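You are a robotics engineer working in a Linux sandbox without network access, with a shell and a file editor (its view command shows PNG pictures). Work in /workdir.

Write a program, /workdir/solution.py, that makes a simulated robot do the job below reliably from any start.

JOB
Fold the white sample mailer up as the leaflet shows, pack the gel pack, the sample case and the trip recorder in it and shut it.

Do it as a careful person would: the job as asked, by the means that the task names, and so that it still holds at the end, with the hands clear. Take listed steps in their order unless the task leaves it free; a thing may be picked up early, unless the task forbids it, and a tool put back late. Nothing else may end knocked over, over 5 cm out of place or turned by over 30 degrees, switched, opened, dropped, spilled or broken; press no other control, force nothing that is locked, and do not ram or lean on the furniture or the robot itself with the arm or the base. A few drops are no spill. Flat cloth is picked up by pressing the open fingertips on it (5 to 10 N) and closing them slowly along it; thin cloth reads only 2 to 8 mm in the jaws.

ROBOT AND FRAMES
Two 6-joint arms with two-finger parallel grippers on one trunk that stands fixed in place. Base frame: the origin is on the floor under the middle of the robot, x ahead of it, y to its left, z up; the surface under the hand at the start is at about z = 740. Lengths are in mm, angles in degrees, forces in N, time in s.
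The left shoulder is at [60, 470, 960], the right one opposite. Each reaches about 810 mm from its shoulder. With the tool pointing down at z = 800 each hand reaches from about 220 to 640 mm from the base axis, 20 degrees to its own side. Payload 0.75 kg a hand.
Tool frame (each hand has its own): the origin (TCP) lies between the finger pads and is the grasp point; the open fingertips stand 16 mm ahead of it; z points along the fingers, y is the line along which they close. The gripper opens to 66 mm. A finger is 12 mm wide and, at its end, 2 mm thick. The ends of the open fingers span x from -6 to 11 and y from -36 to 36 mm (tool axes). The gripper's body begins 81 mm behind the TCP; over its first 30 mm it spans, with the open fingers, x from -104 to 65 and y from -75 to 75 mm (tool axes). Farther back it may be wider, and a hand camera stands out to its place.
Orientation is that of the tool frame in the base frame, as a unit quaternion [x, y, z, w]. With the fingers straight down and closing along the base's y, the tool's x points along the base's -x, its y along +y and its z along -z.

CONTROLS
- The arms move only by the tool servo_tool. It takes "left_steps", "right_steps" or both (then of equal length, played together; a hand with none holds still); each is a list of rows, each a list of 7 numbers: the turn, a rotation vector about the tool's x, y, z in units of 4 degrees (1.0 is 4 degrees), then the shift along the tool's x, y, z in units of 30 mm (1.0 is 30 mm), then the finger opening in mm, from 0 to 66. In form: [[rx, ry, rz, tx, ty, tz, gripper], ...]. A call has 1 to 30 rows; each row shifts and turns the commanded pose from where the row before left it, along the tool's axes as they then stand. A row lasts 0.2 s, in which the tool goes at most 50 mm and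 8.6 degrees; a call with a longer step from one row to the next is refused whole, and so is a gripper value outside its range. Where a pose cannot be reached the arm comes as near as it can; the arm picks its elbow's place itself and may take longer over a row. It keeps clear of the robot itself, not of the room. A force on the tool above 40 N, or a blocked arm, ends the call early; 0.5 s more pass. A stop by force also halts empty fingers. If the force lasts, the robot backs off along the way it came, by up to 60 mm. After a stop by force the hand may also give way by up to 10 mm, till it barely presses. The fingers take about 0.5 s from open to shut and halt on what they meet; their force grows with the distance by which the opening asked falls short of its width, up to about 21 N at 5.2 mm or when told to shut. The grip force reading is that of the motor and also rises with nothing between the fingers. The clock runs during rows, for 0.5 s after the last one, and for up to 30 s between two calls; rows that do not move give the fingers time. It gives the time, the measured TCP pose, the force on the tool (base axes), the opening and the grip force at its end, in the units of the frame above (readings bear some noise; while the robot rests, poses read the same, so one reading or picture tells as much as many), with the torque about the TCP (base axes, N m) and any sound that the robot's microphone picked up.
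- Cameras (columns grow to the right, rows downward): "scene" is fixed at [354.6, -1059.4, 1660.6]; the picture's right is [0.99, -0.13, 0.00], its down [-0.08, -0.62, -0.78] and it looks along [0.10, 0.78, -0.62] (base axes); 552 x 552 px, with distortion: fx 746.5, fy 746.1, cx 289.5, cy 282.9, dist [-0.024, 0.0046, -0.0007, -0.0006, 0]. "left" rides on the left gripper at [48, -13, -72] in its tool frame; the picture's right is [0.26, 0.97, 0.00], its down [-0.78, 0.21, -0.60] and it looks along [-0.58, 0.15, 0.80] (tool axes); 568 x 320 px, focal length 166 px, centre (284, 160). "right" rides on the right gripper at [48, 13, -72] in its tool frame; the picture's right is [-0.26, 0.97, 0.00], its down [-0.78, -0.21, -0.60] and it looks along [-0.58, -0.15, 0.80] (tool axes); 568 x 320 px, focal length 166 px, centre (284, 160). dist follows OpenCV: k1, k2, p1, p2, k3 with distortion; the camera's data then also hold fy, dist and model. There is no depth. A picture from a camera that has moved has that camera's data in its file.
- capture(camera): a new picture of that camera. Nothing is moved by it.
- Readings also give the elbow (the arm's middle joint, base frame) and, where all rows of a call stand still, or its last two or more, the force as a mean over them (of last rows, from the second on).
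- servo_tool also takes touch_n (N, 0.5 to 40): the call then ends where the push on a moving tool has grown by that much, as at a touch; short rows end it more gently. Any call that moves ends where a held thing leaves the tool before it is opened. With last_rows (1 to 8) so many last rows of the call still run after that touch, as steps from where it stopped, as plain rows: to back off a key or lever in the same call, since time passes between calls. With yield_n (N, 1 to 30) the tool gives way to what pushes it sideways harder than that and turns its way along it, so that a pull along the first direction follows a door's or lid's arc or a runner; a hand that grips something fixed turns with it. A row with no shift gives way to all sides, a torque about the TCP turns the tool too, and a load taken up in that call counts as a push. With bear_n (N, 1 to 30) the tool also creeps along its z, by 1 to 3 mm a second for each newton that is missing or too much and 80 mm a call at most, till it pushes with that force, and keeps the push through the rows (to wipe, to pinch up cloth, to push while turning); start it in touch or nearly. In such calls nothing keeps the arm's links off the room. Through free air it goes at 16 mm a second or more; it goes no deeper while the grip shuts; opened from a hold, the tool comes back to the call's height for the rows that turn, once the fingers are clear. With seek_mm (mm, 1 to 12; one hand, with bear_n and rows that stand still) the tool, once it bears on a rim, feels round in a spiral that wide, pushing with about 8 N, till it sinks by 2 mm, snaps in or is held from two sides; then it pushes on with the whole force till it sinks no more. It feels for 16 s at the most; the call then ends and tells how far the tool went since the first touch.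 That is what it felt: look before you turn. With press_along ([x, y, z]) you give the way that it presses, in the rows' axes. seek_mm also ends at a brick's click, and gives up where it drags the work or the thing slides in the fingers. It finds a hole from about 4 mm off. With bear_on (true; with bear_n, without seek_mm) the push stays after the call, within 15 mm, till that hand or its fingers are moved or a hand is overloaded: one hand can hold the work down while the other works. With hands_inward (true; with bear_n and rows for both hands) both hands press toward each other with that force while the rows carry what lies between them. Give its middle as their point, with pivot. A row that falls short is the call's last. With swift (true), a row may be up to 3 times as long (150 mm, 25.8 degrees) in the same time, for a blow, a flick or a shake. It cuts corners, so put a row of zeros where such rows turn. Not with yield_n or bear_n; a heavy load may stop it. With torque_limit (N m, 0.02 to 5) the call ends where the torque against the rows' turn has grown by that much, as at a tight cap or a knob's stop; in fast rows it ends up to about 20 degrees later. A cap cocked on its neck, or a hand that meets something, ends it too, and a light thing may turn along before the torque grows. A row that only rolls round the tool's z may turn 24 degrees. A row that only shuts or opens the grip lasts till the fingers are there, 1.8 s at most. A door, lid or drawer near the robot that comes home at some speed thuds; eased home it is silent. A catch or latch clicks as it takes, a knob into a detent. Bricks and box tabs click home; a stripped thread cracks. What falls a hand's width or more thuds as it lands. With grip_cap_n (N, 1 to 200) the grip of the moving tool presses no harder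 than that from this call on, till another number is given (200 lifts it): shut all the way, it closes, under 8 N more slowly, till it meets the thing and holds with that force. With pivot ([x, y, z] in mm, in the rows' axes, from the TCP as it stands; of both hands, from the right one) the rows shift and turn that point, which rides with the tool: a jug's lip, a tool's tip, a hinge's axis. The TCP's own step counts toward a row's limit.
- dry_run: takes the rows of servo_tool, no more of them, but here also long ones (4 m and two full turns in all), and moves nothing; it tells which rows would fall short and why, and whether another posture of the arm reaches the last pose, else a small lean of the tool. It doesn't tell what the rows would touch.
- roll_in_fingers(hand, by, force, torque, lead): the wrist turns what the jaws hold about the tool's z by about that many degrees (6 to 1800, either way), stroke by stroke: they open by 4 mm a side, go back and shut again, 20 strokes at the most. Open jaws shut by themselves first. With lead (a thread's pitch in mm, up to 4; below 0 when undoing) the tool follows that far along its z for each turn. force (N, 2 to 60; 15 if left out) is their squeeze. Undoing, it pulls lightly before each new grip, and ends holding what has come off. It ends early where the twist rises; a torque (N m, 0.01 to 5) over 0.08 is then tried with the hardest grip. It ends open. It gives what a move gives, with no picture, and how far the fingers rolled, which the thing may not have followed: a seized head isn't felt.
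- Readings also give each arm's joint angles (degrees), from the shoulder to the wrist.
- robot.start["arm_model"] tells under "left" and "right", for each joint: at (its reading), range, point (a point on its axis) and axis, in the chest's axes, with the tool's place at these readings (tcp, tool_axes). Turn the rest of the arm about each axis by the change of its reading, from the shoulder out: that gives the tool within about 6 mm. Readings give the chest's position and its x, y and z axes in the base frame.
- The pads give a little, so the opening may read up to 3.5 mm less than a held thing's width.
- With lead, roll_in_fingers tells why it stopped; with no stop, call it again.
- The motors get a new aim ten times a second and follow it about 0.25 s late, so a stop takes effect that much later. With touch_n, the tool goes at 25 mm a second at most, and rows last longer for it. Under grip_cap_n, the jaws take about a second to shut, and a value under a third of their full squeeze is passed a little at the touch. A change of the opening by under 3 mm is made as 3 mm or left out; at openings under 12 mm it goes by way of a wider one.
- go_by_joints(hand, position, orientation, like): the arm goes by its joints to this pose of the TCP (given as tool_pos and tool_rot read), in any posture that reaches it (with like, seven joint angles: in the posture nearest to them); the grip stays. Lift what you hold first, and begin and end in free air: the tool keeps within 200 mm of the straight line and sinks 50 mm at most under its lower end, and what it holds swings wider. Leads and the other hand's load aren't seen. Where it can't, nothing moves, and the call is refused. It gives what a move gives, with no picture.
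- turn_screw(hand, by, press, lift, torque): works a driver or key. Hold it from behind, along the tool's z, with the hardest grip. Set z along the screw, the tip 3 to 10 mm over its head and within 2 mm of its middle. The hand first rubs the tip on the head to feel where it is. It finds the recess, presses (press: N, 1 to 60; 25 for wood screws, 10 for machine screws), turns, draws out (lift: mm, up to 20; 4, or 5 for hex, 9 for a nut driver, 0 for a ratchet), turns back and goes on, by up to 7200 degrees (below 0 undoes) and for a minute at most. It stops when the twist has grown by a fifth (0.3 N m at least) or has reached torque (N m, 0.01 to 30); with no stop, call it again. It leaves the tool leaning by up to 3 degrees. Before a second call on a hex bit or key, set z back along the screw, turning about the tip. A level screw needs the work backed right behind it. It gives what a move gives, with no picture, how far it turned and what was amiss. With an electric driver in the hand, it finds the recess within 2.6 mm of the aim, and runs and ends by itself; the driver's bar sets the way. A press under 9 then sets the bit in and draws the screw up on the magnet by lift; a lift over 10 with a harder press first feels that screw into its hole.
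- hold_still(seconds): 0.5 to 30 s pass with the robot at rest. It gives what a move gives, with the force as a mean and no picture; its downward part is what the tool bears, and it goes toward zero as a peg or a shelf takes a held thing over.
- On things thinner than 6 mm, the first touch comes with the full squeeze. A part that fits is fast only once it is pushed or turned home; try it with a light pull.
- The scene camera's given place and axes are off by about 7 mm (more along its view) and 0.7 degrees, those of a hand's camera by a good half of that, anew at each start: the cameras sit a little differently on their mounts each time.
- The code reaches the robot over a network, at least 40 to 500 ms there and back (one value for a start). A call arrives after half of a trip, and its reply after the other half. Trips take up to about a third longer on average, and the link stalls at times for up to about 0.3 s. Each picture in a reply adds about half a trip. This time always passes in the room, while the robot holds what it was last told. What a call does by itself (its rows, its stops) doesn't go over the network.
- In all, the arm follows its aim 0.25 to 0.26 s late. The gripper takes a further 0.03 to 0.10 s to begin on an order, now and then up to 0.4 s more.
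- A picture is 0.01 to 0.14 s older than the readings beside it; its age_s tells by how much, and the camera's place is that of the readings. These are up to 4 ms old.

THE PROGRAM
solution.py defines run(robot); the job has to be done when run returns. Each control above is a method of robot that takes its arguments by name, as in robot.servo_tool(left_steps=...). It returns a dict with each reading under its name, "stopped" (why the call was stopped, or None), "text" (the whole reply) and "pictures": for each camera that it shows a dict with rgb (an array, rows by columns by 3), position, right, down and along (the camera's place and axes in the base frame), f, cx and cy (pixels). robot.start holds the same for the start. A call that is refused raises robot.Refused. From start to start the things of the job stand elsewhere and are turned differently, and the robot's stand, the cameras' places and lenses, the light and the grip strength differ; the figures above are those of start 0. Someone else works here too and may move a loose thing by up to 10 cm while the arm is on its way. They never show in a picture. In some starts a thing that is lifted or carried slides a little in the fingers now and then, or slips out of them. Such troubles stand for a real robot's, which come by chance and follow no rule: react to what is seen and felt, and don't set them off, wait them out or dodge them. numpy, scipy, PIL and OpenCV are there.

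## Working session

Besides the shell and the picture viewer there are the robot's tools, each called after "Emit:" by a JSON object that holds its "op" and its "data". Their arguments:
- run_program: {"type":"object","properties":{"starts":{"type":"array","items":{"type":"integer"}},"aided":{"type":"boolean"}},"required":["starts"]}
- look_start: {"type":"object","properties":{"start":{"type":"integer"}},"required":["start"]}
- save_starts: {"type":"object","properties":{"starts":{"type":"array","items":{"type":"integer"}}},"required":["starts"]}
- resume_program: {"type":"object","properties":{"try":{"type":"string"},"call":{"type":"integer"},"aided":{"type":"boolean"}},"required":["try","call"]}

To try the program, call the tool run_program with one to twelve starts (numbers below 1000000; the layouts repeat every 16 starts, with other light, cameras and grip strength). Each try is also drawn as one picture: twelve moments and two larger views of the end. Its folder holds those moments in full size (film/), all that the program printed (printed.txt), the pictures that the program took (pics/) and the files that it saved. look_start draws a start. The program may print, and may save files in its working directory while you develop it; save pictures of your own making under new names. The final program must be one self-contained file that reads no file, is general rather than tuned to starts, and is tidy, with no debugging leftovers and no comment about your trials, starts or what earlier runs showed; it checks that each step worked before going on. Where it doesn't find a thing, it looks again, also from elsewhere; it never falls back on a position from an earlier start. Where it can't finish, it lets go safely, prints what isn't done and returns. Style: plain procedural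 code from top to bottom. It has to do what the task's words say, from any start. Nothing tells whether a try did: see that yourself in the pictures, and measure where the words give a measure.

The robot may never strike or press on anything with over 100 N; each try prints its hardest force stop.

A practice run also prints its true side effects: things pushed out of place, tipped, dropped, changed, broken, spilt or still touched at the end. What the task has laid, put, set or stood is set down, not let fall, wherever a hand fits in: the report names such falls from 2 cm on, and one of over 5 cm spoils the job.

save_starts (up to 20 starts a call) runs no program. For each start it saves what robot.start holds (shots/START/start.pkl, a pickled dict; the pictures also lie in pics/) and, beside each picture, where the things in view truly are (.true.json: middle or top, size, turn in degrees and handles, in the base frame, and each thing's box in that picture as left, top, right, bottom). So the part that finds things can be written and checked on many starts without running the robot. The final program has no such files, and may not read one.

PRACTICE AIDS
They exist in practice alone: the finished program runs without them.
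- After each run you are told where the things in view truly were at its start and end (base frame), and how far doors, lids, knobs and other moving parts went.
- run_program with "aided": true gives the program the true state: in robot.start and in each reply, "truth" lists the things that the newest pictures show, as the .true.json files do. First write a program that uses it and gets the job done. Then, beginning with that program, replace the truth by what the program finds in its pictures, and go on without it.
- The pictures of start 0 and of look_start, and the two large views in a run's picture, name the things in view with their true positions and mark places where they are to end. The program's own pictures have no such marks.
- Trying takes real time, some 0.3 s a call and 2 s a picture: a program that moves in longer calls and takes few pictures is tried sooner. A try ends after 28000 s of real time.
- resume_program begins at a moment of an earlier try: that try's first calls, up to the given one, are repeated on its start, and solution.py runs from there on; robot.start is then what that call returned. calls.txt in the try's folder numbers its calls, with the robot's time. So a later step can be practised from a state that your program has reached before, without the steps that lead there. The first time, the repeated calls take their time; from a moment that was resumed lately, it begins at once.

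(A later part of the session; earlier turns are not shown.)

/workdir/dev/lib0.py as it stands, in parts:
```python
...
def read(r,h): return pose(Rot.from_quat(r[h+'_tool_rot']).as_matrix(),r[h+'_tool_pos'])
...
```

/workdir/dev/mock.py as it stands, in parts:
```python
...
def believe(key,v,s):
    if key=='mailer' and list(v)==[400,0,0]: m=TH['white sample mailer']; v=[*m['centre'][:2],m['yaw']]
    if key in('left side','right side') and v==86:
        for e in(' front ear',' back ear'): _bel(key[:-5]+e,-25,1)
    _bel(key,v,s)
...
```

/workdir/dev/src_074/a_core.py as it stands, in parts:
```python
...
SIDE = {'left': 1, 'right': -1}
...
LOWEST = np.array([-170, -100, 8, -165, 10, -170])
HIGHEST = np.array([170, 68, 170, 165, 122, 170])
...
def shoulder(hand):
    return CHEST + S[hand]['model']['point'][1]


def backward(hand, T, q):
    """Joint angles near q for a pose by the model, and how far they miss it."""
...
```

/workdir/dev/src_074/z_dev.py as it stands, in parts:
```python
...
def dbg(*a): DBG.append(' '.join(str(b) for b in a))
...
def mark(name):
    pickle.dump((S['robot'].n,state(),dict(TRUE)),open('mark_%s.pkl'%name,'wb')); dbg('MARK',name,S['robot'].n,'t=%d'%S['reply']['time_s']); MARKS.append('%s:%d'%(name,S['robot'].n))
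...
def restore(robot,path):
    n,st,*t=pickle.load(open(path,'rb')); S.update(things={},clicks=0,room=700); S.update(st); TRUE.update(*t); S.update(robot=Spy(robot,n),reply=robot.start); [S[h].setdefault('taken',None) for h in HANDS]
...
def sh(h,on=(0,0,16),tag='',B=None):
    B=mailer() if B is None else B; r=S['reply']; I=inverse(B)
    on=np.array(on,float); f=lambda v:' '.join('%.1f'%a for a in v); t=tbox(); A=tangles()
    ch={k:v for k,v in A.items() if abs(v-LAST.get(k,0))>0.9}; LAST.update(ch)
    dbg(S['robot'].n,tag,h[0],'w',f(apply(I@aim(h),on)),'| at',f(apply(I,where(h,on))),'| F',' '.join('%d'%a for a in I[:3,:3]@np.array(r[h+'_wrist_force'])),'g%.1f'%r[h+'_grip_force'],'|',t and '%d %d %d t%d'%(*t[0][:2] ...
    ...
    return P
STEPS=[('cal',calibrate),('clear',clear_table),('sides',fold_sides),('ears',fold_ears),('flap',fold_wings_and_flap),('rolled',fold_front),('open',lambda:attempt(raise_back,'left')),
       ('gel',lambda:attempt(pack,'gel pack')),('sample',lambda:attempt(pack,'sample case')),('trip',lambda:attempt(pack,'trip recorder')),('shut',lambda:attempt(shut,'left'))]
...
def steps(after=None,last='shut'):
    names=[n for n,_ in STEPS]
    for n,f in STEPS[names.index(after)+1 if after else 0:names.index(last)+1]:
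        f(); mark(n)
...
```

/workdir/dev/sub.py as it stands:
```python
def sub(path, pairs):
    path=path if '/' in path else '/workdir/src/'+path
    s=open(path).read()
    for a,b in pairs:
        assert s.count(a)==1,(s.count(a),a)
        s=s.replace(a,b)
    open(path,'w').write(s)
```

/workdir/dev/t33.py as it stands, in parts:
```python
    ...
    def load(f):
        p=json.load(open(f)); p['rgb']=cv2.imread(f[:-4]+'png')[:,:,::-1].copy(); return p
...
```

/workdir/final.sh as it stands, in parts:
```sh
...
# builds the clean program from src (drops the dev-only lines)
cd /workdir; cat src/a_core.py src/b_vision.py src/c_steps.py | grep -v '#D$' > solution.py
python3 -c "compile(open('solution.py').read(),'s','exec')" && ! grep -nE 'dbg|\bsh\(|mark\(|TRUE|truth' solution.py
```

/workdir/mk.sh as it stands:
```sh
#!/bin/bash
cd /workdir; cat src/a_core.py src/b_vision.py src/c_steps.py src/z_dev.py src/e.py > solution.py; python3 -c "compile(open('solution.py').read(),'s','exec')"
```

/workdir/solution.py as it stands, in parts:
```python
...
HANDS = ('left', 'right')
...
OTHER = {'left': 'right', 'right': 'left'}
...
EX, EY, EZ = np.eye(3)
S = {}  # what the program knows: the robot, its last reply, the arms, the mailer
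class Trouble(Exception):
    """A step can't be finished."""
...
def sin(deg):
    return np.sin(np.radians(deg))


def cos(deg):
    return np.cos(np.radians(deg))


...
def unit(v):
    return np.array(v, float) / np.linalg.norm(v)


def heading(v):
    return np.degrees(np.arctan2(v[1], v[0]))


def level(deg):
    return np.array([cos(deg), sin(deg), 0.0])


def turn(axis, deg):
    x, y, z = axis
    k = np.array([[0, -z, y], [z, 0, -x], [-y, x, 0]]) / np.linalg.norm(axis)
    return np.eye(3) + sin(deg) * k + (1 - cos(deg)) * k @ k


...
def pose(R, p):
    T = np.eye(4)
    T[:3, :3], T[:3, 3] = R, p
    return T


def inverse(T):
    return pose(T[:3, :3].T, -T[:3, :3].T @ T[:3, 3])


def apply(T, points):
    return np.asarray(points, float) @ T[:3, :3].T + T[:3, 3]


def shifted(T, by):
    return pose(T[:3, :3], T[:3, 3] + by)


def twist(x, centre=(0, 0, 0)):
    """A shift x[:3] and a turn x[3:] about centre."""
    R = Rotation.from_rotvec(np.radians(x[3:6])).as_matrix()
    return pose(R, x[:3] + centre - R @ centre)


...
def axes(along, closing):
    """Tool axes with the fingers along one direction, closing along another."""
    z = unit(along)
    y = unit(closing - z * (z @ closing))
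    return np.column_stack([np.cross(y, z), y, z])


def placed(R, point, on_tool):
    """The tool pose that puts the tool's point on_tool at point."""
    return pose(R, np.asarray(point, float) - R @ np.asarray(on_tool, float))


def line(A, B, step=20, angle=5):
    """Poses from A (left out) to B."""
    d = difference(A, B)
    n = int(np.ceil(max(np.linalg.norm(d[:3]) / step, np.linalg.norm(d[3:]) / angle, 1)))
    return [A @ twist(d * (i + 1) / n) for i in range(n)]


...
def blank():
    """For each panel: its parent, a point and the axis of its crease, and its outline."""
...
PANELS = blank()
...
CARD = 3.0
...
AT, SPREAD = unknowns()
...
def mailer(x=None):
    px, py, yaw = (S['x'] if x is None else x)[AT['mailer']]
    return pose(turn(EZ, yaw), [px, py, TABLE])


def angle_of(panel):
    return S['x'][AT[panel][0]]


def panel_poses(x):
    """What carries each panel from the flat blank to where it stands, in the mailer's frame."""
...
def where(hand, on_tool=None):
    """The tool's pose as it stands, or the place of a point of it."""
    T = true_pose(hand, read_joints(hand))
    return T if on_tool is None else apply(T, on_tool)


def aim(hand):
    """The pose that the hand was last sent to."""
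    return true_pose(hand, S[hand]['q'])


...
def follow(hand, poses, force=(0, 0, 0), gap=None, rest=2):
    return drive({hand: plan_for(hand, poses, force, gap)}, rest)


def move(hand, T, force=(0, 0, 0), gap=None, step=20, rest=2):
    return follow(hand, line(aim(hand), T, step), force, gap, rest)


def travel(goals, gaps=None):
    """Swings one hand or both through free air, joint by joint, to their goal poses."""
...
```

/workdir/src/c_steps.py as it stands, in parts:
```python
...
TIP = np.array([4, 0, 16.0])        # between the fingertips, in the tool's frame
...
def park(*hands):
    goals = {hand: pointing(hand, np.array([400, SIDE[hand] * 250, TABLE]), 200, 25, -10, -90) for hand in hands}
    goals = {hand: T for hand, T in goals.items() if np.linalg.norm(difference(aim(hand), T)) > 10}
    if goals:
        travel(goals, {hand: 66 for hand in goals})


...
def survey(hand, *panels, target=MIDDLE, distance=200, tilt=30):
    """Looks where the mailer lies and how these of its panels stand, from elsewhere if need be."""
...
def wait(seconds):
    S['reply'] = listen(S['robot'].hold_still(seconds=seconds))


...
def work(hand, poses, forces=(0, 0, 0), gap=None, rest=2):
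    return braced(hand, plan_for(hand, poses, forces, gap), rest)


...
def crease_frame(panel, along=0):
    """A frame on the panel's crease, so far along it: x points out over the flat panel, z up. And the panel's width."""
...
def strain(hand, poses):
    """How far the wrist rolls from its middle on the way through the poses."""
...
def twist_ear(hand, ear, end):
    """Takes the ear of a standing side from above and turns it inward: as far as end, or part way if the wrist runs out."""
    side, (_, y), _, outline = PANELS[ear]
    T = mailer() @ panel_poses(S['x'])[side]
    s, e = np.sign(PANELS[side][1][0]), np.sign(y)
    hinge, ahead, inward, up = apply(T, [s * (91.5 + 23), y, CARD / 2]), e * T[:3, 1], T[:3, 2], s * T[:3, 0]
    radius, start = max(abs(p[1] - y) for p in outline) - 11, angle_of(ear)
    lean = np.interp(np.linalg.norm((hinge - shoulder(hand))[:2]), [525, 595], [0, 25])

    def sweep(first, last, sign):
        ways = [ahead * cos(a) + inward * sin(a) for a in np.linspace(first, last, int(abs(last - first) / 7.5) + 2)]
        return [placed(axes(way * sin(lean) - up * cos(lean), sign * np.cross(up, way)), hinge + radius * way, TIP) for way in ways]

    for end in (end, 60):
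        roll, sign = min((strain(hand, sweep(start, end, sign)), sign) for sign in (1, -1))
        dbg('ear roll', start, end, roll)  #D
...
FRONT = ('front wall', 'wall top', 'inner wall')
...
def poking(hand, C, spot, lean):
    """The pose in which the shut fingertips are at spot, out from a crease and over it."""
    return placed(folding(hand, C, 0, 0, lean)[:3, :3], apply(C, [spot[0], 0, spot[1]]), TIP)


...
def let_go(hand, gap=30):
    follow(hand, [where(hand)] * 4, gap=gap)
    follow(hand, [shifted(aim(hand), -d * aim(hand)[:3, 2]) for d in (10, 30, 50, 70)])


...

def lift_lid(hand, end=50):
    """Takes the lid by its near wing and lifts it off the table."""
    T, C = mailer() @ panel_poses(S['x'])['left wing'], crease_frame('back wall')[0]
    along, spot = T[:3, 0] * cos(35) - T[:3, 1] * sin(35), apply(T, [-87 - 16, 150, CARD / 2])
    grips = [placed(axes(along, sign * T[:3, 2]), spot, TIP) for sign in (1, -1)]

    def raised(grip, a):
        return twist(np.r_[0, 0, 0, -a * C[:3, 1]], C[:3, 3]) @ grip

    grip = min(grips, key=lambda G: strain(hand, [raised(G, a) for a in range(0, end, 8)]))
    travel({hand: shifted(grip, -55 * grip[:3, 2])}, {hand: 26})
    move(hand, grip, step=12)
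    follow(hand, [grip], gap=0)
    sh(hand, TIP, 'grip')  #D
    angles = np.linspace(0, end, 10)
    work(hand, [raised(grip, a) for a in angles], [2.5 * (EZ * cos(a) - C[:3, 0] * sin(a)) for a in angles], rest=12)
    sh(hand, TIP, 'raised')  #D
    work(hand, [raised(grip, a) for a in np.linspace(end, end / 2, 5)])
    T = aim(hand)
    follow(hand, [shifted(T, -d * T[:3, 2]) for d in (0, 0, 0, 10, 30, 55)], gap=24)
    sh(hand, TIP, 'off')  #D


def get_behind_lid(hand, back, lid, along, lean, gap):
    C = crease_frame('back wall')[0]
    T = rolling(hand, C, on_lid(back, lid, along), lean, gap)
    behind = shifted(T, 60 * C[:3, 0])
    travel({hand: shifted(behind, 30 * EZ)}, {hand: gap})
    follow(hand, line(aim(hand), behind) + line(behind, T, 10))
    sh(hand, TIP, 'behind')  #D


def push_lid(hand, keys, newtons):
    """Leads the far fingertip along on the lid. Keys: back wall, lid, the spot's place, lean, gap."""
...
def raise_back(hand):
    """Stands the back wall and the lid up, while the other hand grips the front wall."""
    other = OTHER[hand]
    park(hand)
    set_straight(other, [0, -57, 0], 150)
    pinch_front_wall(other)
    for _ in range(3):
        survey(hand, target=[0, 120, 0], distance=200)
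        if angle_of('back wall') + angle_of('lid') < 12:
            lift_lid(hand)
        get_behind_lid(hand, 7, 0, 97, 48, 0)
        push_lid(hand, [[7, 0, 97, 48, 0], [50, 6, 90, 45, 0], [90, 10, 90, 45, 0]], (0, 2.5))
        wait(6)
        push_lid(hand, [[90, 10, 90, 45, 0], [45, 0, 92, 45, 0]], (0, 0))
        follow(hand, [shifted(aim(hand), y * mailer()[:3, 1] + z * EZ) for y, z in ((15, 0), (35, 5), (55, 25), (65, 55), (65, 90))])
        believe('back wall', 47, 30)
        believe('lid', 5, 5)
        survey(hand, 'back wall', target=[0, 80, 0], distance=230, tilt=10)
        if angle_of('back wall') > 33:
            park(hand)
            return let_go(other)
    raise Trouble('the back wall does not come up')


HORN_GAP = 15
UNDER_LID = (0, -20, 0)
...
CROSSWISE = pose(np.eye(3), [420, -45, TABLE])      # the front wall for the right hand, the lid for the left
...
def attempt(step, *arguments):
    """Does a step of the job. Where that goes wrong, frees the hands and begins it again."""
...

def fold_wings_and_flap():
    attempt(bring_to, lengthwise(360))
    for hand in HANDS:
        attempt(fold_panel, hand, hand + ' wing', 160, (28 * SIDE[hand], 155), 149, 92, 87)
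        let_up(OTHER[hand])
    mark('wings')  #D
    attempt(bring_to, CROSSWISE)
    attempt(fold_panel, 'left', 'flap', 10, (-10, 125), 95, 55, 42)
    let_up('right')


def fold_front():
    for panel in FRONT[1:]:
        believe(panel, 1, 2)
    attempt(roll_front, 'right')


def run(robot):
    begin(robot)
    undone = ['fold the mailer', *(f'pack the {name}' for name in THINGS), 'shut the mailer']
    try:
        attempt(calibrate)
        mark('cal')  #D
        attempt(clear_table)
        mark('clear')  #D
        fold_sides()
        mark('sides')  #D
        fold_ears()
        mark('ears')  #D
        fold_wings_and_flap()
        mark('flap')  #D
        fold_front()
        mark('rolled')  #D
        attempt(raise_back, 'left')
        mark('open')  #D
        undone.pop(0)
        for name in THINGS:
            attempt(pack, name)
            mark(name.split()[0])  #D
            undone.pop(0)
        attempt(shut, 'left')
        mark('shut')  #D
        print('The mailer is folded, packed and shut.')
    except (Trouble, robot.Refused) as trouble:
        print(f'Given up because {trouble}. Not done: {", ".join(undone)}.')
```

```bash
cd /workdir && sed -i 's/\[525, 595\], \[0, 25\]/[525, 555], [0, 12]/' src/c_steps.py dev/t41.py && python3 dev/t41.py | grep -E 'back'; ./final.sh; cp solution.py dev/final_075.py; rm -rf dev/src_075; cp -r src dev/src_075
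python3 - <<'EOF'
exec(open('dev/sub.py').read())
s=open('src/c_steps.py').read()
a=s.index('def lift_lid('); b=s.index('def get_behind_lid(')
s=s[:a]+'''def tip_forward(hand, degrees):
    """Tips the mailer, gripped by its front wall, over its front edge."""
    X, edge = mailer()[:3, 0], apply(mailer(), [0, -58, 0])
    follow(hand, [twist(np.r_[0, 0, 0, a * X], edge) @ aim(hand) for a in np.linspace(0, degrees, 7)])
    sh(hand, TIP, 'tipped')  #D


'''+s[b:]
a=s.index('        if angle_of(\'back wall\') + angle_of(\'lid\') < 12:'); b=s.index('HORN_GAP = 15')
s=s[:a]+'''        tip_forward(other, 25)
        get_behind_lid(hand, 20, 0, 122, 48, 0)
        tip_forward(other, -25)
        push_lid(hand, [[20, 0, 122, 48, 0], [50, 6, 112, 45, 0], [90, 10, 90, 45, 0]], (1, 2.5))
        wait(6)
        push_lid(hand, [[90, 10, 90, 45, 0], [45, 0, 118, 45, 0]], (0, 0))
        follow(hand, [shifted(aim(hand), y * mailer()[:3, 1] + z * EZ) for y, z in ((15, 0), (35, 5), (50, 25), (60, 55), (60, 90))])
        believe('back wall', 47, 30)
        believe('lid', 5, 5)
        survey(hand, 'back wall', target=[0, 80, 0], distance=250, tilt=10)
        if angle_of('back wall') > 33:
            return
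    raise Trouble('the back wall does not come up')


def steer(hand, goal):
    """Slides the mailer, gripped by its front wall, to goal."""
    grip = inverse(mailer()) @ where(hand)
    move(hand, goal @ inverse(mailer()) @ aim(hand), step=10)
    moved = where(hand) @ inverse(grip)
    believe('mailer', [*moved[:2, 3], heading(moved[:3, 0])], [6, 6, 4])


def bent(angles):
    """The estimate, with some creases at other angles."""
    x = S['x'].copy()
    for panel, angle in angles.items():
        x[AT[panel]] = angle
    return x


def sweep(panel, grip, start, end):
    """The poses of a hand that grips a panel while the mailer goes from one state to another."""
    states = np.linspace(start, end, int(np.abs(end - start).max() / 7.5) + 2)
    return [mailer() @ panel_poses(x)[panel] @ grip for x in states]


def bend(hand, panel, spot, way, far, rest):
    """Grips a panel at spot, with the fingers along way, both as on the flat blank.

    Leads the creases to the angles far, and back to the angles rest at which it lets go.
    """
    far, rest = bent(far), bent(rest)
    grips = [placed(axes(way, sign * EZ), [*spot, CARD / 2], TIP) for sign in (1, -1)]
    grip = min(grips, key=lambda G: strain(hand, sweep(panel, G, S['x'], far)))
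    there, back = sweep(panel, grip, S['x'], far), sweep(panel, grip, far, rest)
    dbg('bend', panel, [strain(hand, sweep(panel, G, S['x'], far)) for G in grips])  #D
    travel({hand: shifted(there[0], -60 * there[0][:3, 2])}, {hand: 36})
    work(hand, line(aim(hand), there[0], 12))
    work(hand, there[:1], gap=0)
    sh(hand, TIP, 'gripped %.1f' % S['reply'][hand + '_finger_gap'])  #D
    for i in range(1, len(there), 4):  #D
        work(hand, there[i:i + 4], rest=0)  #D
        sh(hand, TIP, 'bend')  #D
    work(hand, there[-1:])
    wait(6)
    sh(hand, TIP, 'bent')  #D
    work(hand, back)
    work(hand, [shifted(back[-1], -d * back[-1][:3, 2]) for d in (0, 0, 0, 10, 30, 50, 75)], gap=20)
    sh(hand, TIP, 'off')  #D


def pinch_wing(hand, wing, end):
    """With one finger behind the lid and one on the wing's edge, squeezes the wing down toward the lid."""
    s, L, start = np.sign(PANELS[wing][1][0]), mailer() @ panel_poses(S['x'])['lid'], angle_of(wing)
    hinge, out, up, front = apply(L, [87 * s, 160, CARD / 2]), s * L[:3, 0], L[:3, 1], L[:3, 2]

    def jaws(angle, sign, room=0):
        behind = np.array([-24, -2 - 3 * cos(min(0.8 * angle, 90))])
        span = (35 * level(angle) + 2.5 * level(angle - 90))[:2] - behind
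        (u, n), (a, b) = behind + span / 2, unit(span)
        away = b * out - a * front
        R = axes(-up * cos(PINCH_LEAN) - away * sin(PINCH_LEAN), sign * (a * out + b * front))
        return placed(R, hinge + u * out + n * front - 4 * away, TIP), min(np.linalg.norm(span) + room, 66)

    angles = np.linspace(start, end, int((end - start) / 7) + 2)
    sign = min((1, -1), key=lambda sign: strain(hand, [jaws(a, sign)[0] for a in angles]))
    poses, gaps = zip(*(jaws(a, sign) for a in angles))
    travel({hand: shifted(poses[0], -65 * poses[0][:3, 2])}, {hand: 66})
    work(hand, line(aim(hand), poses[0], 12))
    sh(hand, TIP, 'astride')  #D
    for i in range(0, len(poses), 2):  #D
        work(hand, poses[i:i + 2], gap=gaps[i:i + 2], rest=0)  #D
        sh(hand, TIP, 'squeeze %.1f/%.1f' % (S['reply'][hand + '_finger_gap'], S[hand]['gap']))  #D
    work(hand, poses[-1:], gap=gaps[-1:])
    wait(6)
    sh(hand, TIP, 'squeezed %.1f' % S['reply'][hand + '_finger_gap'])  #D
    poses, gaps = zip(*(jaws(a, sign, room) for a, room in zip(np.linspace(end, 90, 7), np.linspace(0, 16, 7))))
    work(hand, poses, gap=gaps)
    work(hand, [shifted(poses[-1], -d * poses[-1][:3, 2]) for d in (0, 10, 30, 50, 75)], gap=66)
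    sh(hand, TIP, 'off')  #D


PINCH_LEAN = 30


def fold_wing(hand, wing):
    s = np.sign(PANELS[wing][1][0])
    steer(OTHER[hand], pose(turn(EZ, 8 + 12 * s), CROSSWISE[:3, 3]))
    target = dict(target=[60 * s, 110, 70], distance=170)
    survey(hand, **target)
    for _ in range(5):
        if angle_of(wing) > 85:
            return
        if angle_of(wing) < 62:
            bend(hand, wing, (111 * s, 166), [-s * sin(30), -cos(30), 0], {wing: 135}, {wing: 75})
            believe(wing, 72, 30)
        else:
            pinch_wing(hand, wing, 152)
            believe(wing, 88, 30)
        survey(hand, wing, **target)
    raise Trouble(f'the {wing} does not stay folded')


def fold_flap(hand):
    target = dict(target=[0, 130, 100], distance=170)
    for _ in range(4):
        survey(hand, 'flap', **target)
        if angle_of('flap') > 42:
            return
        bend(hand, 'flap', (0, 212), -EY, {'flap': 95, 'back wall': 20}, {'flap': 50, 'back wall': 35})
        believe('flap', 50, 30)
    raise Trouble('the flap does not stay folded')


'''+s[b:]
a=s.index('def fold_wings_and_flap('); b=s.index('def run(robot)')
s=s[:a]+'''def fold_front():
    attempt(bring_to, CROSSWISE)
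    for panel in FRONT[1:]:
        believe(panel, 1, 2)
    attempt(roll_front, 'right')


def fold_wings_and_flap():
    for side in HANDS:
        fold_wing('left', side + ' wing')
        mark(side)  #D
    steer('right', CROSSWISE)
    fold_flap('left')
    park('left')
    let_go('right')


'''+s[b:]
s=s.replace("""        fold_wings_and_flap()
        mark('flap')  #D
        fold_front()
        mark('rolled')  #D
        attempt(raise_back, 'left')
        mark('open')  #D
""","""        fold_front()
        mark('rolled')  #D
        attempt(raise_back, 'left')
        mark('open')  #D
        fold_wings_and_flap()
        mark('flap')  #D
""")
open('src/c_steps.py','w').write(s)
sub('z_dev.py',[("('flap',fold_wings_and_flap),('rolled',fold_front),('open',lambda:attempt(raise_back,'left')),","('rolled',fold_front),('open',lambda:attempt(raise_back,'left')),('flap',fold_wings_and_flap),")])
EOF
cat > src/e.py <<'EOF'
def main(robot):
    restore(robot,'/workdir/runs/070_start100/mark_ears.pkl')
    steps('ears','flap')
EOF
./mk.sh; python3 dev/mock.py 4; cat /tmp/mock/dbg.txt | grep -E "bend|TROUBLE|EXC"
```

```text
left back ear [419. -15. -95.  94.  21.] [999]
left back ear [0.] [138.5]
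right back ear [0.] [133.]
   !! call 300 push_lid<raise_back<attempt hands 19 low 69 leaflet 488 platform 176 body-card 58 fingers-card 1
   !! call 302 push_lid<raise_back<attempt hands 19 low 103 leaflet 480 platform 176 body-card 58 fingers-card 1
   !! call 309 pitch 11
   !! call 310 bend<fold_wing<fold_wings_and_flap hands 120 low 84 leaflet 478 platform -7 body-card 40 fingers-card 1
EXC Trouble('the left hand does not reach [308.  90. 840.]') [('steps', 2107), ('fold_wings_and_flap', 1979), ('fold_wing', 1591), ('bend', 1538), ('work', 1070), ('plan_for', 382)]
front:253 down:267 rolled:287 open:305
time 188 calls 77
bend left wing [999, 999]
EXC Trouble('the left hand does not reach [308.  90. 840.]') [('steps', 2107), ('fold_wings_and_flap', 1979), ('fold_wing', 1591), ('bend', 1538), ('work', 1070), ('plan_for', 382)]
```

```bash
cd /workdir && cat > dev/t43.py <<'EOF'
exec(open('/workdir/dev/ld.py').read())
n,st,*t=pickle.load(open('/workdir/runs/070_start100/mark_open.pkl','rb')); S.update(st)
def box(x,y,z,s=20):
    g=[np.linspace(a,b,int((b-a)/s)+2) for a,b in (x,y,z)]
    return np.stack(np.meshgrid(*g),-1).reshape(-1,3)
BODY=np.vstack([box((-32,32),(-76,76),(-100,-72)),box((-38,25),(-30,30),(-215,-100)),box((-122,-40),(-24,24),(-138,-104)),box((32,67),(-26,0),(-90,-62))])
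def rate(hand,poses):
    best=None
    w=poses[0][:3,3]-200*poses[0][:3,2]-shoulder(hand)
    for roll in (0,120,-120):
        q=np.array([-SIDE[hand]*heading(w),20,80,0,70,roll]); Q=[]
        for T in poses:
            q,m=backward(hand,T,q); Q.append(q if m<.5 else q*np.nan)
        Q=np.array(Q)
        if np.isnan(Q).any(): continue
        Q[:,5]-=360*np.round(Q[:,5].mean()/360)
        marg=np.minimum(Q-LOWEST,HIGHEST-Q).min(0)
        if best is None or marg.min()>best[0].min(): best=marg,Q
    P=np.vstack([apply(T,BODY) for T in poses]); plat=np.maximum(P[:,0]-180,P[:,2]-850).min()
    if best is None: return -99,'--'
    Q=best[1]
    return best[0].min(),'sh%d fr%d..%d p%d..%d r%d..%d plat%d low%d'%(Q[:,1].max(),Q[:,3].min(),Q[:,3].max(),Q[:,4].min(),Q[:,4].max(),Q[:,5].min(),Q[:,5].max(),plat,P[:,2].min()-740)
def setup(px,py,yaw):
    believe('mailer',[px,py,yaw],[1,1,1])
    for k,v in {'back wall':47,'lid':7,'flap':0,'left wing':0,'right wing':0}.items(): believe(k,v,1)
if __name__=='__main__':
  for wing,s in (('left wing',-1),('right wing',1)):
    for tau in (20,30):
        for yaw in (-40,-25,-10,0,10,20,35):
            setup(420,-45,yaw); out=[]
            for sign in (1,-1):
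                G=placed(axes([-s*sin(tau),-cos(tau),0],sign*EZ),[111*s,166,1.5],TIP); P=sweep(wing,G,S['x'],bent({wing:135}))[::2]
                out.append(rate('left',[shifted(P[0],-60*P[0][:3,2])]+P))
            print(wing,tau,yaw,*['%3d %s |'%o for o in out])
EOF
python3 dev/t43.py
```

```text
left wing 20 -40 -53 sh57 fr16..55 p43..96 r-223..-57 plat108 low98 |  12 sh55 fr16..54 p44..94 r-42..121 plat169 low101 |
left wing 20 -25 -52 sh44 fr17..71 p27..79 r-222..-47 plat55 low98 |  18 sh43 fr17..69 p28..78 r-40..131 plat111 low101 |
left wing 20 -10 -59 sh36 fr11..98 p10..66 r-229..-34 plat18 low98 |   1 sh35 fr12..92 p11..65 r-44..144 plat62 low101 |
left wing 20 0 -13 sh32 fr-22..26 p-3..58 r-123..-24 plat18 low98 | -13 sh31 fr-20..27 p-3..57 r38..154 plat38 low101 |
left wing 20 10   2 sh29 fr-94..26 p12..51 r-42..-5 plat14 low98 |  -2 sh28 fr-94..27 p11..50 r135..172 plat16 low101 |
left wing 20 20  13 sh28 fr-74..25 p23..45 r-23..0 plat-2 low98 | -10 sh27 fr-74..25 p22..44 r156..180 plat1 low101 |
left wing 20 35  28 sh32 fr-58..17 p38..49 r-16..25 plat-11 low98 | -26 sh31 fr-58..17 p37..47 r-196..-154 plat-8 low101 |
left wing 30 -40 -99 -- |   1 sh66 fr6..72 p30..110 r-58..125 plat152 low92 |
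left wing 30 -25 -83 sh51 fr3..104 p13..92 r-253..-41 plat36 low89 |   4 sh49 fr4..100 p14..90 r-69..137 plat86 low92 |
left wing 30 -10 -90 sh43 fr-11..199 p-80..-4 r110..245 plat-4 low89 | -88 sh41 fr-21..199 p-78..-3 r-73..74 plat47 low92 |
left wing 30 0   5 sh39 fr-128..21 p15..73 r-46..18 plat-4 low89 | -28 sh37 fr-129..21 p14..71 r132..198 plat25 low92 |
left wing 30 10  15 sh36 fr-96..23 p25..66 r-30..0 plat-4 low89 |  -9 sh34 fr-96..23 p24..65 r149..179 plat7 low92 |
left wing 30 20  26 sh34 fr-76..23 p36..61 r-18..1 plat-11 low89 | -11 sh32 fr-77..24 p35..60 r161..181 plat-7 low92 |
left wing 30 35  29 sh38 fr-59..22 p53..65 r-13..20 plat-20 low89 | -23 sh37 fr-59..22 p51..63 r-193..-159 plat-17 low92 |
right wing 20 -40 -99 -- | -99 -- |
right wing 20 -25 -99 -- | -99 -- |
right wing 20 -10 -99 -- | -99 -- |
right wing 20 0 -99 -- | -99 -- |
right wing 20 10 -24 sh52 fr3..43 p39..77 r106..194 plat183 low101 |  12 sh55 fr2..42 p39..79 r-72..15 plat176 low98 |
right wing 20 20 -24 sh42 fr-5..48 p36..63 r124..194 plat157 low101 |  24 sh43 fr-5..47 p37..64 r-53..14 plat155 low98 |
right wing 20 35 -26 sh31 fr-17..58 p37..47 r154..196 plat122 low101 |  29 sh32 fr-17..58 p39..49 r-25..16 plat122 low98 |
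right wing 30 -40 -99 -- | -99 -- |
right wing 30 -25 -99 -- | -99 -- |
right wing 30 -10 -99 -- | -99 -- |
right wing 30 0 -99 -- | -99 -- |
right wing 30 10 -99 -- | -99 -- |
right wing 30 20 -25 sh50 fr-17..48 p47..79 r137..195 plat154 low92 |  15 sh52 fr-17..48 p48..81 r-42..16 plat152 low89 |
right wing 30 35 -23 sh37 fr-22..59 p52..63 r159..193 plat121 low92 |  29 sh38 fr-22..59 p52..65 r-20..13 plat122 low89 |
```

```bash
cd /workdir && cat > dev/t44.py <<'EOF'
src=open('/workdir/dev/t43.py').read().split("if __name__")[0]; exec(src)
def pinch_poses(s,sign,lean,start=70,end=152):
    L=mailer() @ panel_poses(S['x'])['lid']
    hinge, out, up, front = apply(L, [87 * s, 160, CARD / 2]), s * L[:3, 0], L[:3, 1], L[:3, 2]
    def jaws(angle):
        behind = np.array([-24, -2 - 3 * cos(min(0.8 * angle, 90))])
        span = (35 * level(angle) + 2.5 * level(angle - 90))[:2] - behind
        (u, n), (a, b) = behind + span / 2, unit(span)
        away = b * out - a * front
        R = axes(-up * cos(lean) - away * sin(lean), sign * (a * out + b * front))
        return placed(R, hinge + u * out + n * front - 4 * away, TIP)
    return [jaws(a) for a in np.linspace(start,end,6)]
def both(f):
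    r=[f(sign) for sign in (1,-1)]; r=[rate('left',[shifted(P[0],-60*P[0][:3,2])]+P) for P in r]
    return '%3d %s'%max(r,key=lambda o:o[0])
for px,py,yaw in ((450,-70,35),(460,-70,30),(470,-80,35),(460,-70,25),(470,-60,30)):
    setup(px,py,yaw); print('==',px,py,yaw,'right',[rate('right',[poking('right', crease_frame('front wall')[0], (-3.5, 24), 90)])])
    for wing,s in (('left wing',-1),('right wing',1)):
        print(wing,'twist',both(lambda sign:sweep(wing,placed(axes([-s*sin(30),-cos(30),0],sign*EZ),[111*s,166,1.5],TIP),S['x'],bent({wing:135}))[::2]))
        for lean in (20,35): print(wing,'pinch',lean,both(lambda sign:pinch_poses(s,sign,lean)))
    for low in (20,10): print('flap',low,both(lambda sign:sweep('flap',placed(axes(-EY,sign*EZ),[0,212,1.5],TIP),S['x'],bent({'flap':95,'back wall':low}))[::2]))
setup(420,-45,0)
for low in (30,20,10): print('flap crosswise',low,both(lambda sign:sweep('flap',placed(axes(-EY,sign*EZ),[0,212,1.5],TIP),S['x'],bent({'flap':95,'back wall':low}))[::2]))
EOF
python3 dev/t44.py
```

```text
== 450 -70 35 right [(np.float64(14.647568276928162), 'sh53 fr0..0 p68..68 r5..5 plat233 low103')]
left wing twist  21 sh46 fr-57..21 p53..71 r-18..21 plat-11 low89
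left wing pinch 20  16 sh34 fr-98..-44 p26..39 r-30..-21 plat-27 low70
left wing pinch 35  25 sh42 fr-109..-48 p45..59 r-18..-11 plat-55 low29
right wing twist  20 sh47 fr-20..56 p55..72 r-24..18 plat152 low89
right wing pinch 20  18 sh35 fr44..94 p28..41 r20..31 plat152 low70
right wing pinch 35  24 sh43 fr47..106 p46..61 r13..19 plat166 low29
flap 20   5 sh58 fr0..4 p15..105 r83..88 plat85 low120
flap 10   5 sh47 fr0..4 p15..84 r83..88 plat85 low115
== 460 -70 30 right [(np.float64(13.91519764901345), 'sh54 fr0..0 p69..69 r9..9 plat244 low103')]
left wing twist  23 sh44 fr-62..21 p46..69 r-19..15 plat-4 low89
left wing pinch 20  11 sh32 fr-112..-44 p21..33 r-29..-19 plat-16 low70
left wing pinch 35  28 sh39 fr-122..-50 p41..52 r-20..-5 plat-48 low29
right wing twist  13 sh54 fr-19..51 p57..80 r-32..20 plat173 low89
right wing pinch 20  24 sh39 fr42..82 p34..48 r17..37 plat184 low70
right wing pinch 35  18 sh49 fr44..95 p50..69 r17..23 plat201 low29
flap 20   7 sh60 fr-3..20 p17..107 r-118..-97 plat94 low120
flap 10   8 sh49 fr-2..22 p18..86 r59..82 plat101 low115
== 470 -80 35 right [(np.float64(12.356562507945462), 'sh55 fr0..0 p70..70 r3..3 plat253 low103')]
left wing twist  16 sh51 fr-56..20 p52..75 r-21..22 plat-4 low89
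left wing pinch 20  15 sh37 fr-95..-42 p25..39 r-33..-26 plat-17 low70
left wing pinch 35  22 sh45 fr-109..-47 p43..59 r-22..-13 plat-48 low29
right wing twist  13 sh54 fr-19..54 p57..78 r-26..22 plat172 low89
right wing pinch 20  18 sh39 fr41..88 p28..43 r23..36 plat172 low70
right wing pinch 35  19 sh48 fr45..103 p46..64 r17..23 plat186 low29
flap 20   0 sh68 fr0..4 p17..115 r-96..-91 plat88 low120
flap 10   7 sh52 fr0..6 p17..89 r80..87 plat94 low115
== 460 -70 25 right [(np.float64(15.022614127824554), 'sh52 fr0..0 p68..68 r14..14 plat244 low103')]
left wing twist  24 sh43 fr-67..22 p40..68 r-21..9 plat-4 low89
left wing pinch 20   7 sh30 fr-130..-43 p17..28 r-34..-6 plat-10 low70
left wing pinch 35  27 sh36 fr-134..-53 p37..46 r-22..2 plat-42 low29
right wing twist   4 sh63 fr-17..48 p55..89 r-39..22 plat182 low89
right wing pinch 20  24 sh43 fr40..75 p39..54 r15..40 plat207 low70
right wing pinch 35  13 sh54 fr42..87 p55..76 r17..27 plat226 low29
flap 20   6 sh61 fr-6..31 p21..107 r-135..-103 plat96 low120
flap 10  12 sh49 fr-4..32 p22..86 r42..76 plat120 low115
== 470 -60 30 right [(np.float64(10.166393892323342), 'sh57 fr0..0 p72..72 r9..9 plat254 low103')]
left wing twist  24 sh43 fr-63..22 p44..68 r-19..13 plat-4 low89
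left wing pinch 20  10 sh32 fr-116..-44 p20..32 r-30..-16 plat-11 low70
left wing pinch 35  29 sh38 fr-125..-51 p41..50 r-20..-3 plat-42 low29
right wing twist  12 sh55 fr-18..51 p56..81 r-33..20 plat183 low89
right wing pinch 20  25 sh40 fr42..81 p35..49 r16..37 plat194 low70
right wing pinch 35  17 sh50 fr44..93 p51..70 r17..23 plat211 low29
flap 20   8 sh59 fr-4..23 p18..106 r-123..-98 plat96 low120
flap 10   8 sh49 fr-2..25 p18..85 r54..80 plat111 low115
flap crosswise 30   2 sh65 fr-23..44 p44..114 r3..50 plat177 low121
flap crosswise 20  15 sh52 fr-16..44 p44..94 r3..51 plat177 low120
flap crosswise 10  21 sh46 fr-12..44 p44..78 r3..50 plat177 low115
```

```bash
cd /workdir && cat > dev/t45.py <<'EOF'
src=open('/workdir/dev/t44.py').read().split("for px,py,yaw in")[0]; exec(src)
def both(f):
    r=[f(sign) for sign in (1,-1)]; r=[rate('left',[shifted(P[0],-60*P[0][:3,2])]+P) for P in r]
    return ' | '.join('%3d %s'%o for o in r if o[0]>-5)
for wing,s,places in (('left wing',-1,((420,-45,-30),(420,-45,-20),(440,-45,-20),(420,-10,-25),(420,-10,-35),(460,-45,10),(460,-45,15),(440,-45,10))),('right wing',1,((420,-45,20),(420,-45,25),(420,-45,30),(440,-45,25)))):
  for px,py,yaw in places:
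    setup(px,py,yaw); print('==',wing,px,py,yaw,'right',rate('right',[poking('right', crease_frame('front wall')[0], (-3.5, 24), 90)]))
    for tau in (22,30): print('twist',tau,both(lambda sign:sweep(wing,placed(axes([-s*sin(tau),-cos(tau),0],sign*EZ),[111*s,166,1.5],TIP),S['x'],bent({wing:135}))[::2]))
    for lean in (15,25): print('pinch',lean,both(lambda sign:pinch_poses(s,sign,lean)))
EOF
python3 dev/t45.py
```

```text
== left wing 420 -45 -30 right (np.float64(24.639212592585217), 'sh43 fr0..0 p58..58 r78..78 plat145 low103')
twist 22  20 sh47 fr15..67 p31..85 r-44..129 plat129 low99
twist 30  10 sh53 fr5..88 p20..95 r-64..132 plat109 low92
pinch 15  32 sh35 fr43..60 p45..61 r-81..-4 plat164 low102
pinch 25   0 sh35 fr51..78 p29..59 r80..169 plat101 low56 |  20 sh35 fr50..77 p30..59 r-97..-9 plat156 low88
== left wing 420 -45 -20 right (np.float64(24.03665118213452), 'sh43 fr0..0 p59..59 r67..67 plat153 low103')
twist 22   9 sh41 fr14..81 p19..76 r-46..137 plat86 low99
twist 30  -1 sh46 fr0..116 p8..86 r-78..141 plat71 low92
pinch 15  24 sh29 fr46..70 p34..49 r-83..2 plat129 low102
pinch 25   9 sh29 fr50..93 p19..48 r-103..0 plat121 low88
== left wing 440 -45 -20 right (np.float64(21.51431782211882), 'sh46 fr0..0 p61..61 r65..65 plat173 low103')
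twist 22  11 sh44 fr14..76 p21..79 r-42..137 plat104 low99
twist 30   0 sh50 fr1..108 p10..90 r-72..141 plat84 low92
pinch 15  26 sh31 fr44..68 p36..51 r-81..3 plat149 low102
pinch 25  11 sh31 fr48..89 p21..49 r-100..1 plat141 low88
== left wing 420 -10 -25 right (np.float64(19.422733815564065), 'sh48 fr0..0 p63..63 r75..75 plat149 low103')
twist 22  17 sh39 fr15..75 p27..78 r-50..129 plat106 low99
twist 30   5 sh44 fr5..100 p15..86 r-73..133 plat86 low92
pinch 15  -2 sh29 fr48..66 p39..57 r91..172 plat108 low83 |  30 sh30 fr47..65 p40..57 r-86..-7 plat146 low102
pinch 25   5 sh30 fr57..85 p24..56 r74..164 plat85 low56 |  15 sh30 fr56..83 p25..56 r-103..-13 plat139 low88
== left wing 420 -10 -35 right (np.float64(19.865280559919242), 'sh48 fr0..0 p63..63 r86..86 plat143 low103')
twist 22  21 sh46 fr15..62 p37..86 r-49..121 plat148 low99
twist 30  15 sh50 fr6..79 p25..95 r-65..124 plat133 low92
pinch 15   2 sh36 fr44..56 p49..68 r92..167 plat143 low83 |  31 sh36 fr43..56 p50..69 r-85..-11 plat182 low102
pinch 25  10 sh36 fr52..71 p35..67 r80..159 plat120 low56 |  26 sh36 fr51..70 p36..67 r-98..-19 plat174 low88
== left wing 460 -45 10 right (np.float64(14.261454240376452), 'sh53 fr0..0 p68..68 r32..32 plat227 low103')
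twist 22   0 sh35 fr-94..24 p10..59 r-48..-10 plat14 low97 |   0 sh34 fr-92..25 p10..58 r130..167 plat43 low99
twist 30  11 sh41 fr-98..22 p21..71 r-36..-2 plat-4 low89
pinch 15  -4 sh24 fr9..117 p5..14 r-97..72 plat71 low102
pinch 25 
== left wing 460 -45 15 right (np.float64(13.216528214509601), 'sh54 fr0..0 p69..69 r26..26 plat232 low103')
twist 22   6 sh34 fr-83..24 p16..56 r-37..-7 plat14 low97 |  -1 sh33 fr-82..25 p15..54 r141..171 plat32 low99
twist 30  17 sh40 fr-87..22 p27..68 r-29..-5 plat-4 low89 |  -4 sh38 fr-87..22 p26..67 r149..174 plat22 low92
pinch 15 
pinch 25 
== left wing 440 -45 10 right (np.float64(17.595629302159665), 'sh50 fr0..0 p65..65 r33..33 plat207 low103')
twist 22   2 sh33 fr-95..25 p12..57 r-43..-6 plat14 low97 |  -1 sh32 fr-95..25 p11..55 r134..171 plat28 low99
twist 30  13 sh38 fr-97..22 p23..69 r-33..0 plat-4 low89
pinch 15 
pinch 25 
== right wing 420 -45 20 right (np.float64(18.841357364191424), 'sh49 fr0..0 p64..64 r24..24 plat198 low103')
twist 22  22 sh45 fr-8..47 p39..67 r-50..14 plat154 low97
twist 30  15 sh52 fr-17..48 p48..81 r-42..16 plat152 low89
pinch 15  -4 sh34 fr43..70 p38..46 r-174..-137 plat134 low94 |  29 sh35 fr43..70 p39..47 r6..40 plat183 low83
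pinch 25  -3 sh40 fr42..79 p48..60 r-173..-149 plat158 low78 |  26 sh41 fr42..79 p49..61 r7..29 plat198 low56
== right wing 420 -45 25 right (np.float64(17.912907171296645), 'sh50 fr0..0 p65..65 r19..19 plat204 low103')
twist 22  27 sh40 fr-12..50 p39..61 r-41..14 plat143 low97
twist 30  20 sh47 fr-19..51 p49..74 r-34..14 plat142 low89
pinch 15  -1 sh31 fr45..76 p33..40 r-171..-138 plat115 low94 |  23 sh32 fr44..77 p33..41 r9..39 plat161 low83
pinch 25  -1 sh36 fr45..87 p43..54 r-171..-152 plat138 low78 |  30 sh37 fr44..87 p44..55 r9..26 plat173 low56
== right wing 420 -45 30 right (np.float64(16.93391854568887), 'sh51 fr0..0 p66..66 r14..14 plat204 low103')
twist 22  30 sh36 fr-15..54 p40..56 r-32..15 plat132 low97
twist 30  25 sh42 fr-21..55 p51..69 r-27..14 plat133 low89
pinch 15   2 sh28 fr46..84 p27..35 r-167..-140 plat96 low94 |  18 sh29 fr46..85 p28..36 r12..37 plat139 low83
pinch 25   0 sh33 fr47..95 p39..49 r-169..-156 plat119 low78 |  29 sh34 fr47..96 p39..49 r10..22 plat149 low56
== right wing 440 -45 25 right (np.float64(14.669276109105304), 'sh53 fr0..0 p68..68 r17..17 plat224 low103')
twist 22  23 sh44 fr-11..49 p41..64 r-44..16 plat163 low97
twist 30  16 sh51 fr-18..50 p50..78 r-37..16 plat162 low89
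pinch 15   0 sh33 fr43..73 p34..43 r-170..-136 plat135 low94 |  25 sh35 fr43..73 p35..44 r10..42 plat181 low83
pinch 25   0 sh39 fr43..83 p44..57 r-170..-149 plat158 low78 |  27 sh40 fr43..83 p45..58 r10..29 plat193 low56
```

```bash
cd /workdir && python3 - <<'EOF'
exec(open('dev/sub.py').read())
sub('c_steps.py',[("turn(EZ, 8 + 12 * s)","turn(EZ, 27 * s - 2)"),("[-s * sin(30), -cos(30), 0], {wing: 135}","[-s * sin(26), -cos(26), 0], {wing: 133}"),("PINCH_LEAN = 30","PINCH_LEAN = 22"),("'back wall': 20}, {'flap'","'back wall': 18}, {'flap'"),
("[90, 10, 90, 45, 0]], (1, 2.5))","[90, 10, 90, 45, 0]], (1, 2.5))")])
EOF
./mk.sh; python3 dev/mock.py 4; cat /tmp/mock/dbg.txt | grep -E "^bend|TROUBLE|EXC"
```

```text
   !! call 300 push_lid<raise_back<attempt hands 19 low 69 leaflet 488 platform 176 body-card 58 fingers-card 1
   !! call 302 push_lid<raise_back<attempt hands 19 low 103 leaflet 480 platform 176 body-card 58 fingers-card 1
   !! call 316 bend<fold_wing<fold_wings_and_flap hands 66 low 103 leaflet 456 platform 152 body-card 5 fingers-card 1
   !! call 323 travel<pinch_wing<fold_wing hands 147 low 103 leaflet 450 platform 118 body-card 80 fingers-card 14
   !! call 348 bend<fold_wing<fold_wings_and_flap hands 49 low 103 leaflet 501 platform 134 body-card 4 fingers-card 1
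   !! call 349 bend<fold_wing<fold_wings_and_flap hands 60 low 103 leaflet 501 platform 134 body-card 4 fingers-card 1
   !! call 379 bend<fold_flap<fold_wings_and_flap hands 43 low 103 leaflet 480 platform 176 body-card 9 fingers-card 1
front:253 down:267 rolled:287 open:305 left:337 right:369 flap:388
time 306 calls 142
bend left wing [999, np.float64(135.77778142608716)]
bend right wing [999, np.float64(37.56437097143019)]
bend flap [999, np.float64(52.31223488364918)]
```

Emit:
{"op": "resume_program", "data": {"try": "070_start100", "call": 222, "aided": true}}

```text
start 100: the program ran to its end; ended at 993 s after 159 calls; force stops 0; side effects: mailer front is still touched; mailer inner is still touched; picture: runs/075_start100/film.png
truly, at the start (base frame, mm): white sample mailer middle [412.0, 45.0, 741.0], turned -176.0 degrees; gel pack middle [509.0, 309.0, 751.0], turned -161.0 degrees; white sample mailer inside top [413.0, 44.0, 743.0], turned -176.0 degrees; sample case middle [687.0, -293.0, 752.0], turned 123.0 degrees; trip recorder middle [435.0, -330.0, 749.0], turned 149.0 degrees; white sample mailer right front ear middle [295.0, 118.0, 741.0], turned to -0.0 degrees (shut 90.0, open 0.0); white sample mailer front wall middle [407.0, 124.0, 741.0], turned to -0.0 degrees (shut 90.0, open 0.0); white sample mailer wall top middle [406.0, 148.0, 741.0], turned to -0.0 degrees (shut 90.0, open 0.0); white sample mailer inner wall middle [404.0, 173.0, 741.0], turned to 0.0 degrees (shut 90.0, open 0.0); white sample mailer right side middle [300.0, 38.0, 741.0], turned to 0.0 degrees (shut 90.0, open 0.0); white sample mailer right back ear middle [305.0, -39.0, 741.0], turned to 0.0 degrees (shut 90.0, open 0.0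); white sample mailer right lid wing middle [320.0, -115.0, 741.0], turned to 0.0 degrees (shut 90.0, open 0.0); white sample mailer back wall middle [418.0, -33.0, 741.0], turned to -0.0 degrees (shut 90.0, open 0.0); white sample mailer left front ear middle [520.0, 133.0, 741.0], turned to -0.0 degrees (shut 90.0, open 0.0); white sample mailer lid flap middle [427.0, -174.0, 741.0], turned to 0.0 degrees (shut 90.0, open 0.0); white sample mailer lid middle [422.0, -105.0, 741.0], turned to -0.0 degrees (shut 90.0, open 0.0)
truly, at the end (base frame, mm): white sample mailer middle [424.0, -48.0, 741.0], turned -29.0 degrees; gel pack middle [483.0, 438.0, 751.0], turned -179.0 degrees; white sample mailer inside top [425.0, -46.0, 743.0], turned -29.0 degrees; sample case middle [576.0, -447.0, 752.0], turned 180.0 degrees; white sample mailer wall top middle [399.0, -95.0, 784.0], turned to 93.5 degrees (shut 90.0, open 0.0); white sample mailer front wall middle [397.0, -97.0, 763.0], turned to 89.4 degrees (shut 90.0, open 0.0); white sample mailer inner wall middle [400.0, -92.0, 763.0], turned to 87.1 degrees (shut 90.0, open 0.0); white sample mailer right side middle [505.0, -91.0, 763.0], turned to 89.6 degrees (shut 90.0, open 0.0); white sample mailer left side middle [344.0, -4.0, 763.0], turned to 89.6 degrees (shut 90.0, open 0.0); white sample mailer right back ear middle [510.0, -30.0, 763.0], turned to 82.6 degrees (shut 90.0, open 0.0); white sample mailer left back ear middle [392.0, 34.0, 763.0], turned to 82.7 degrees (shut 90.0, open 0.0); white sample mailer back wall middle [462.0, 21.0, 744.0], turned to 7.2 degrees (shut 90.0, open 0.0); white sample mailer lid middle [485.0, 64.0, 791.0], turned to 50.6 degrees (shut 90.0, open 0.0);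 white sample mailer lid flap middle [502.0, 96.0, 849.0], turned to 1.2 degrees (shut 90.0, open 0.0); white sample mailer right lid wing middle [575.0, 16.0, 793.0], turned to 0.2 degrees (shut 90.0, open 0.0); white sample mailer left lid wing middle [395.0, 114.0, 793.0], turned to 1.2 degrees (shut 90.0, open 0.0)
truly, parts that move: white sample mailer right front ear turns from 90 (shut) to 0 (open) degrees: -0 at the start, -27.9 to 147.3 on the way, 89.5 at the end; white sample mailer front wall turns from 90 (shut) to 0 (open) degrees: -0 at the start, -0.1 to 92.1 on the way, 89.4 at the end; white sample mailer wall top turns from 90 (shut) to 0 (open) degrees: -0 at the start, -0.3 to 98.2 on the way, 93.5 at the end; white sample mailer inner wall turns from 90 (shut) to 0 (open) degrees: 0 at the start, 0 to 111 on the way, 87.1 at the end; white sample mailer right side turns from 90 (shut) to 0 (open) degrees: 0 at the start, 0 to 146.5 on the way, 89.6 at the end; white sample mailer right back ear turns from 90 (shut) to 0 (open) degrees: 0 at the start, -27.9 to 146.3 on the way, 82.6 at the end; white sample mailer right lid wing turns from 90 (shut) to 0 (open) degrees: 0 at the start, 0 to 0.3 on the way, 0.2 at the end; white sample mailer back wall turns from 90 (shut) to 0 (open) degrees: -0 at the start, -0.7 to 9.3 on the way, 7.2 at the end
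274 HEARD 'click, click' squeeze_inner_wall<roll_front<attempt
EXC Trouble('the left wing does not stay folded') [('steps', 2107), ('fold_wings_and_flap', 1979), ('fold_wing', 1597)]
front:253 down:267 rolled:287 open:305
```

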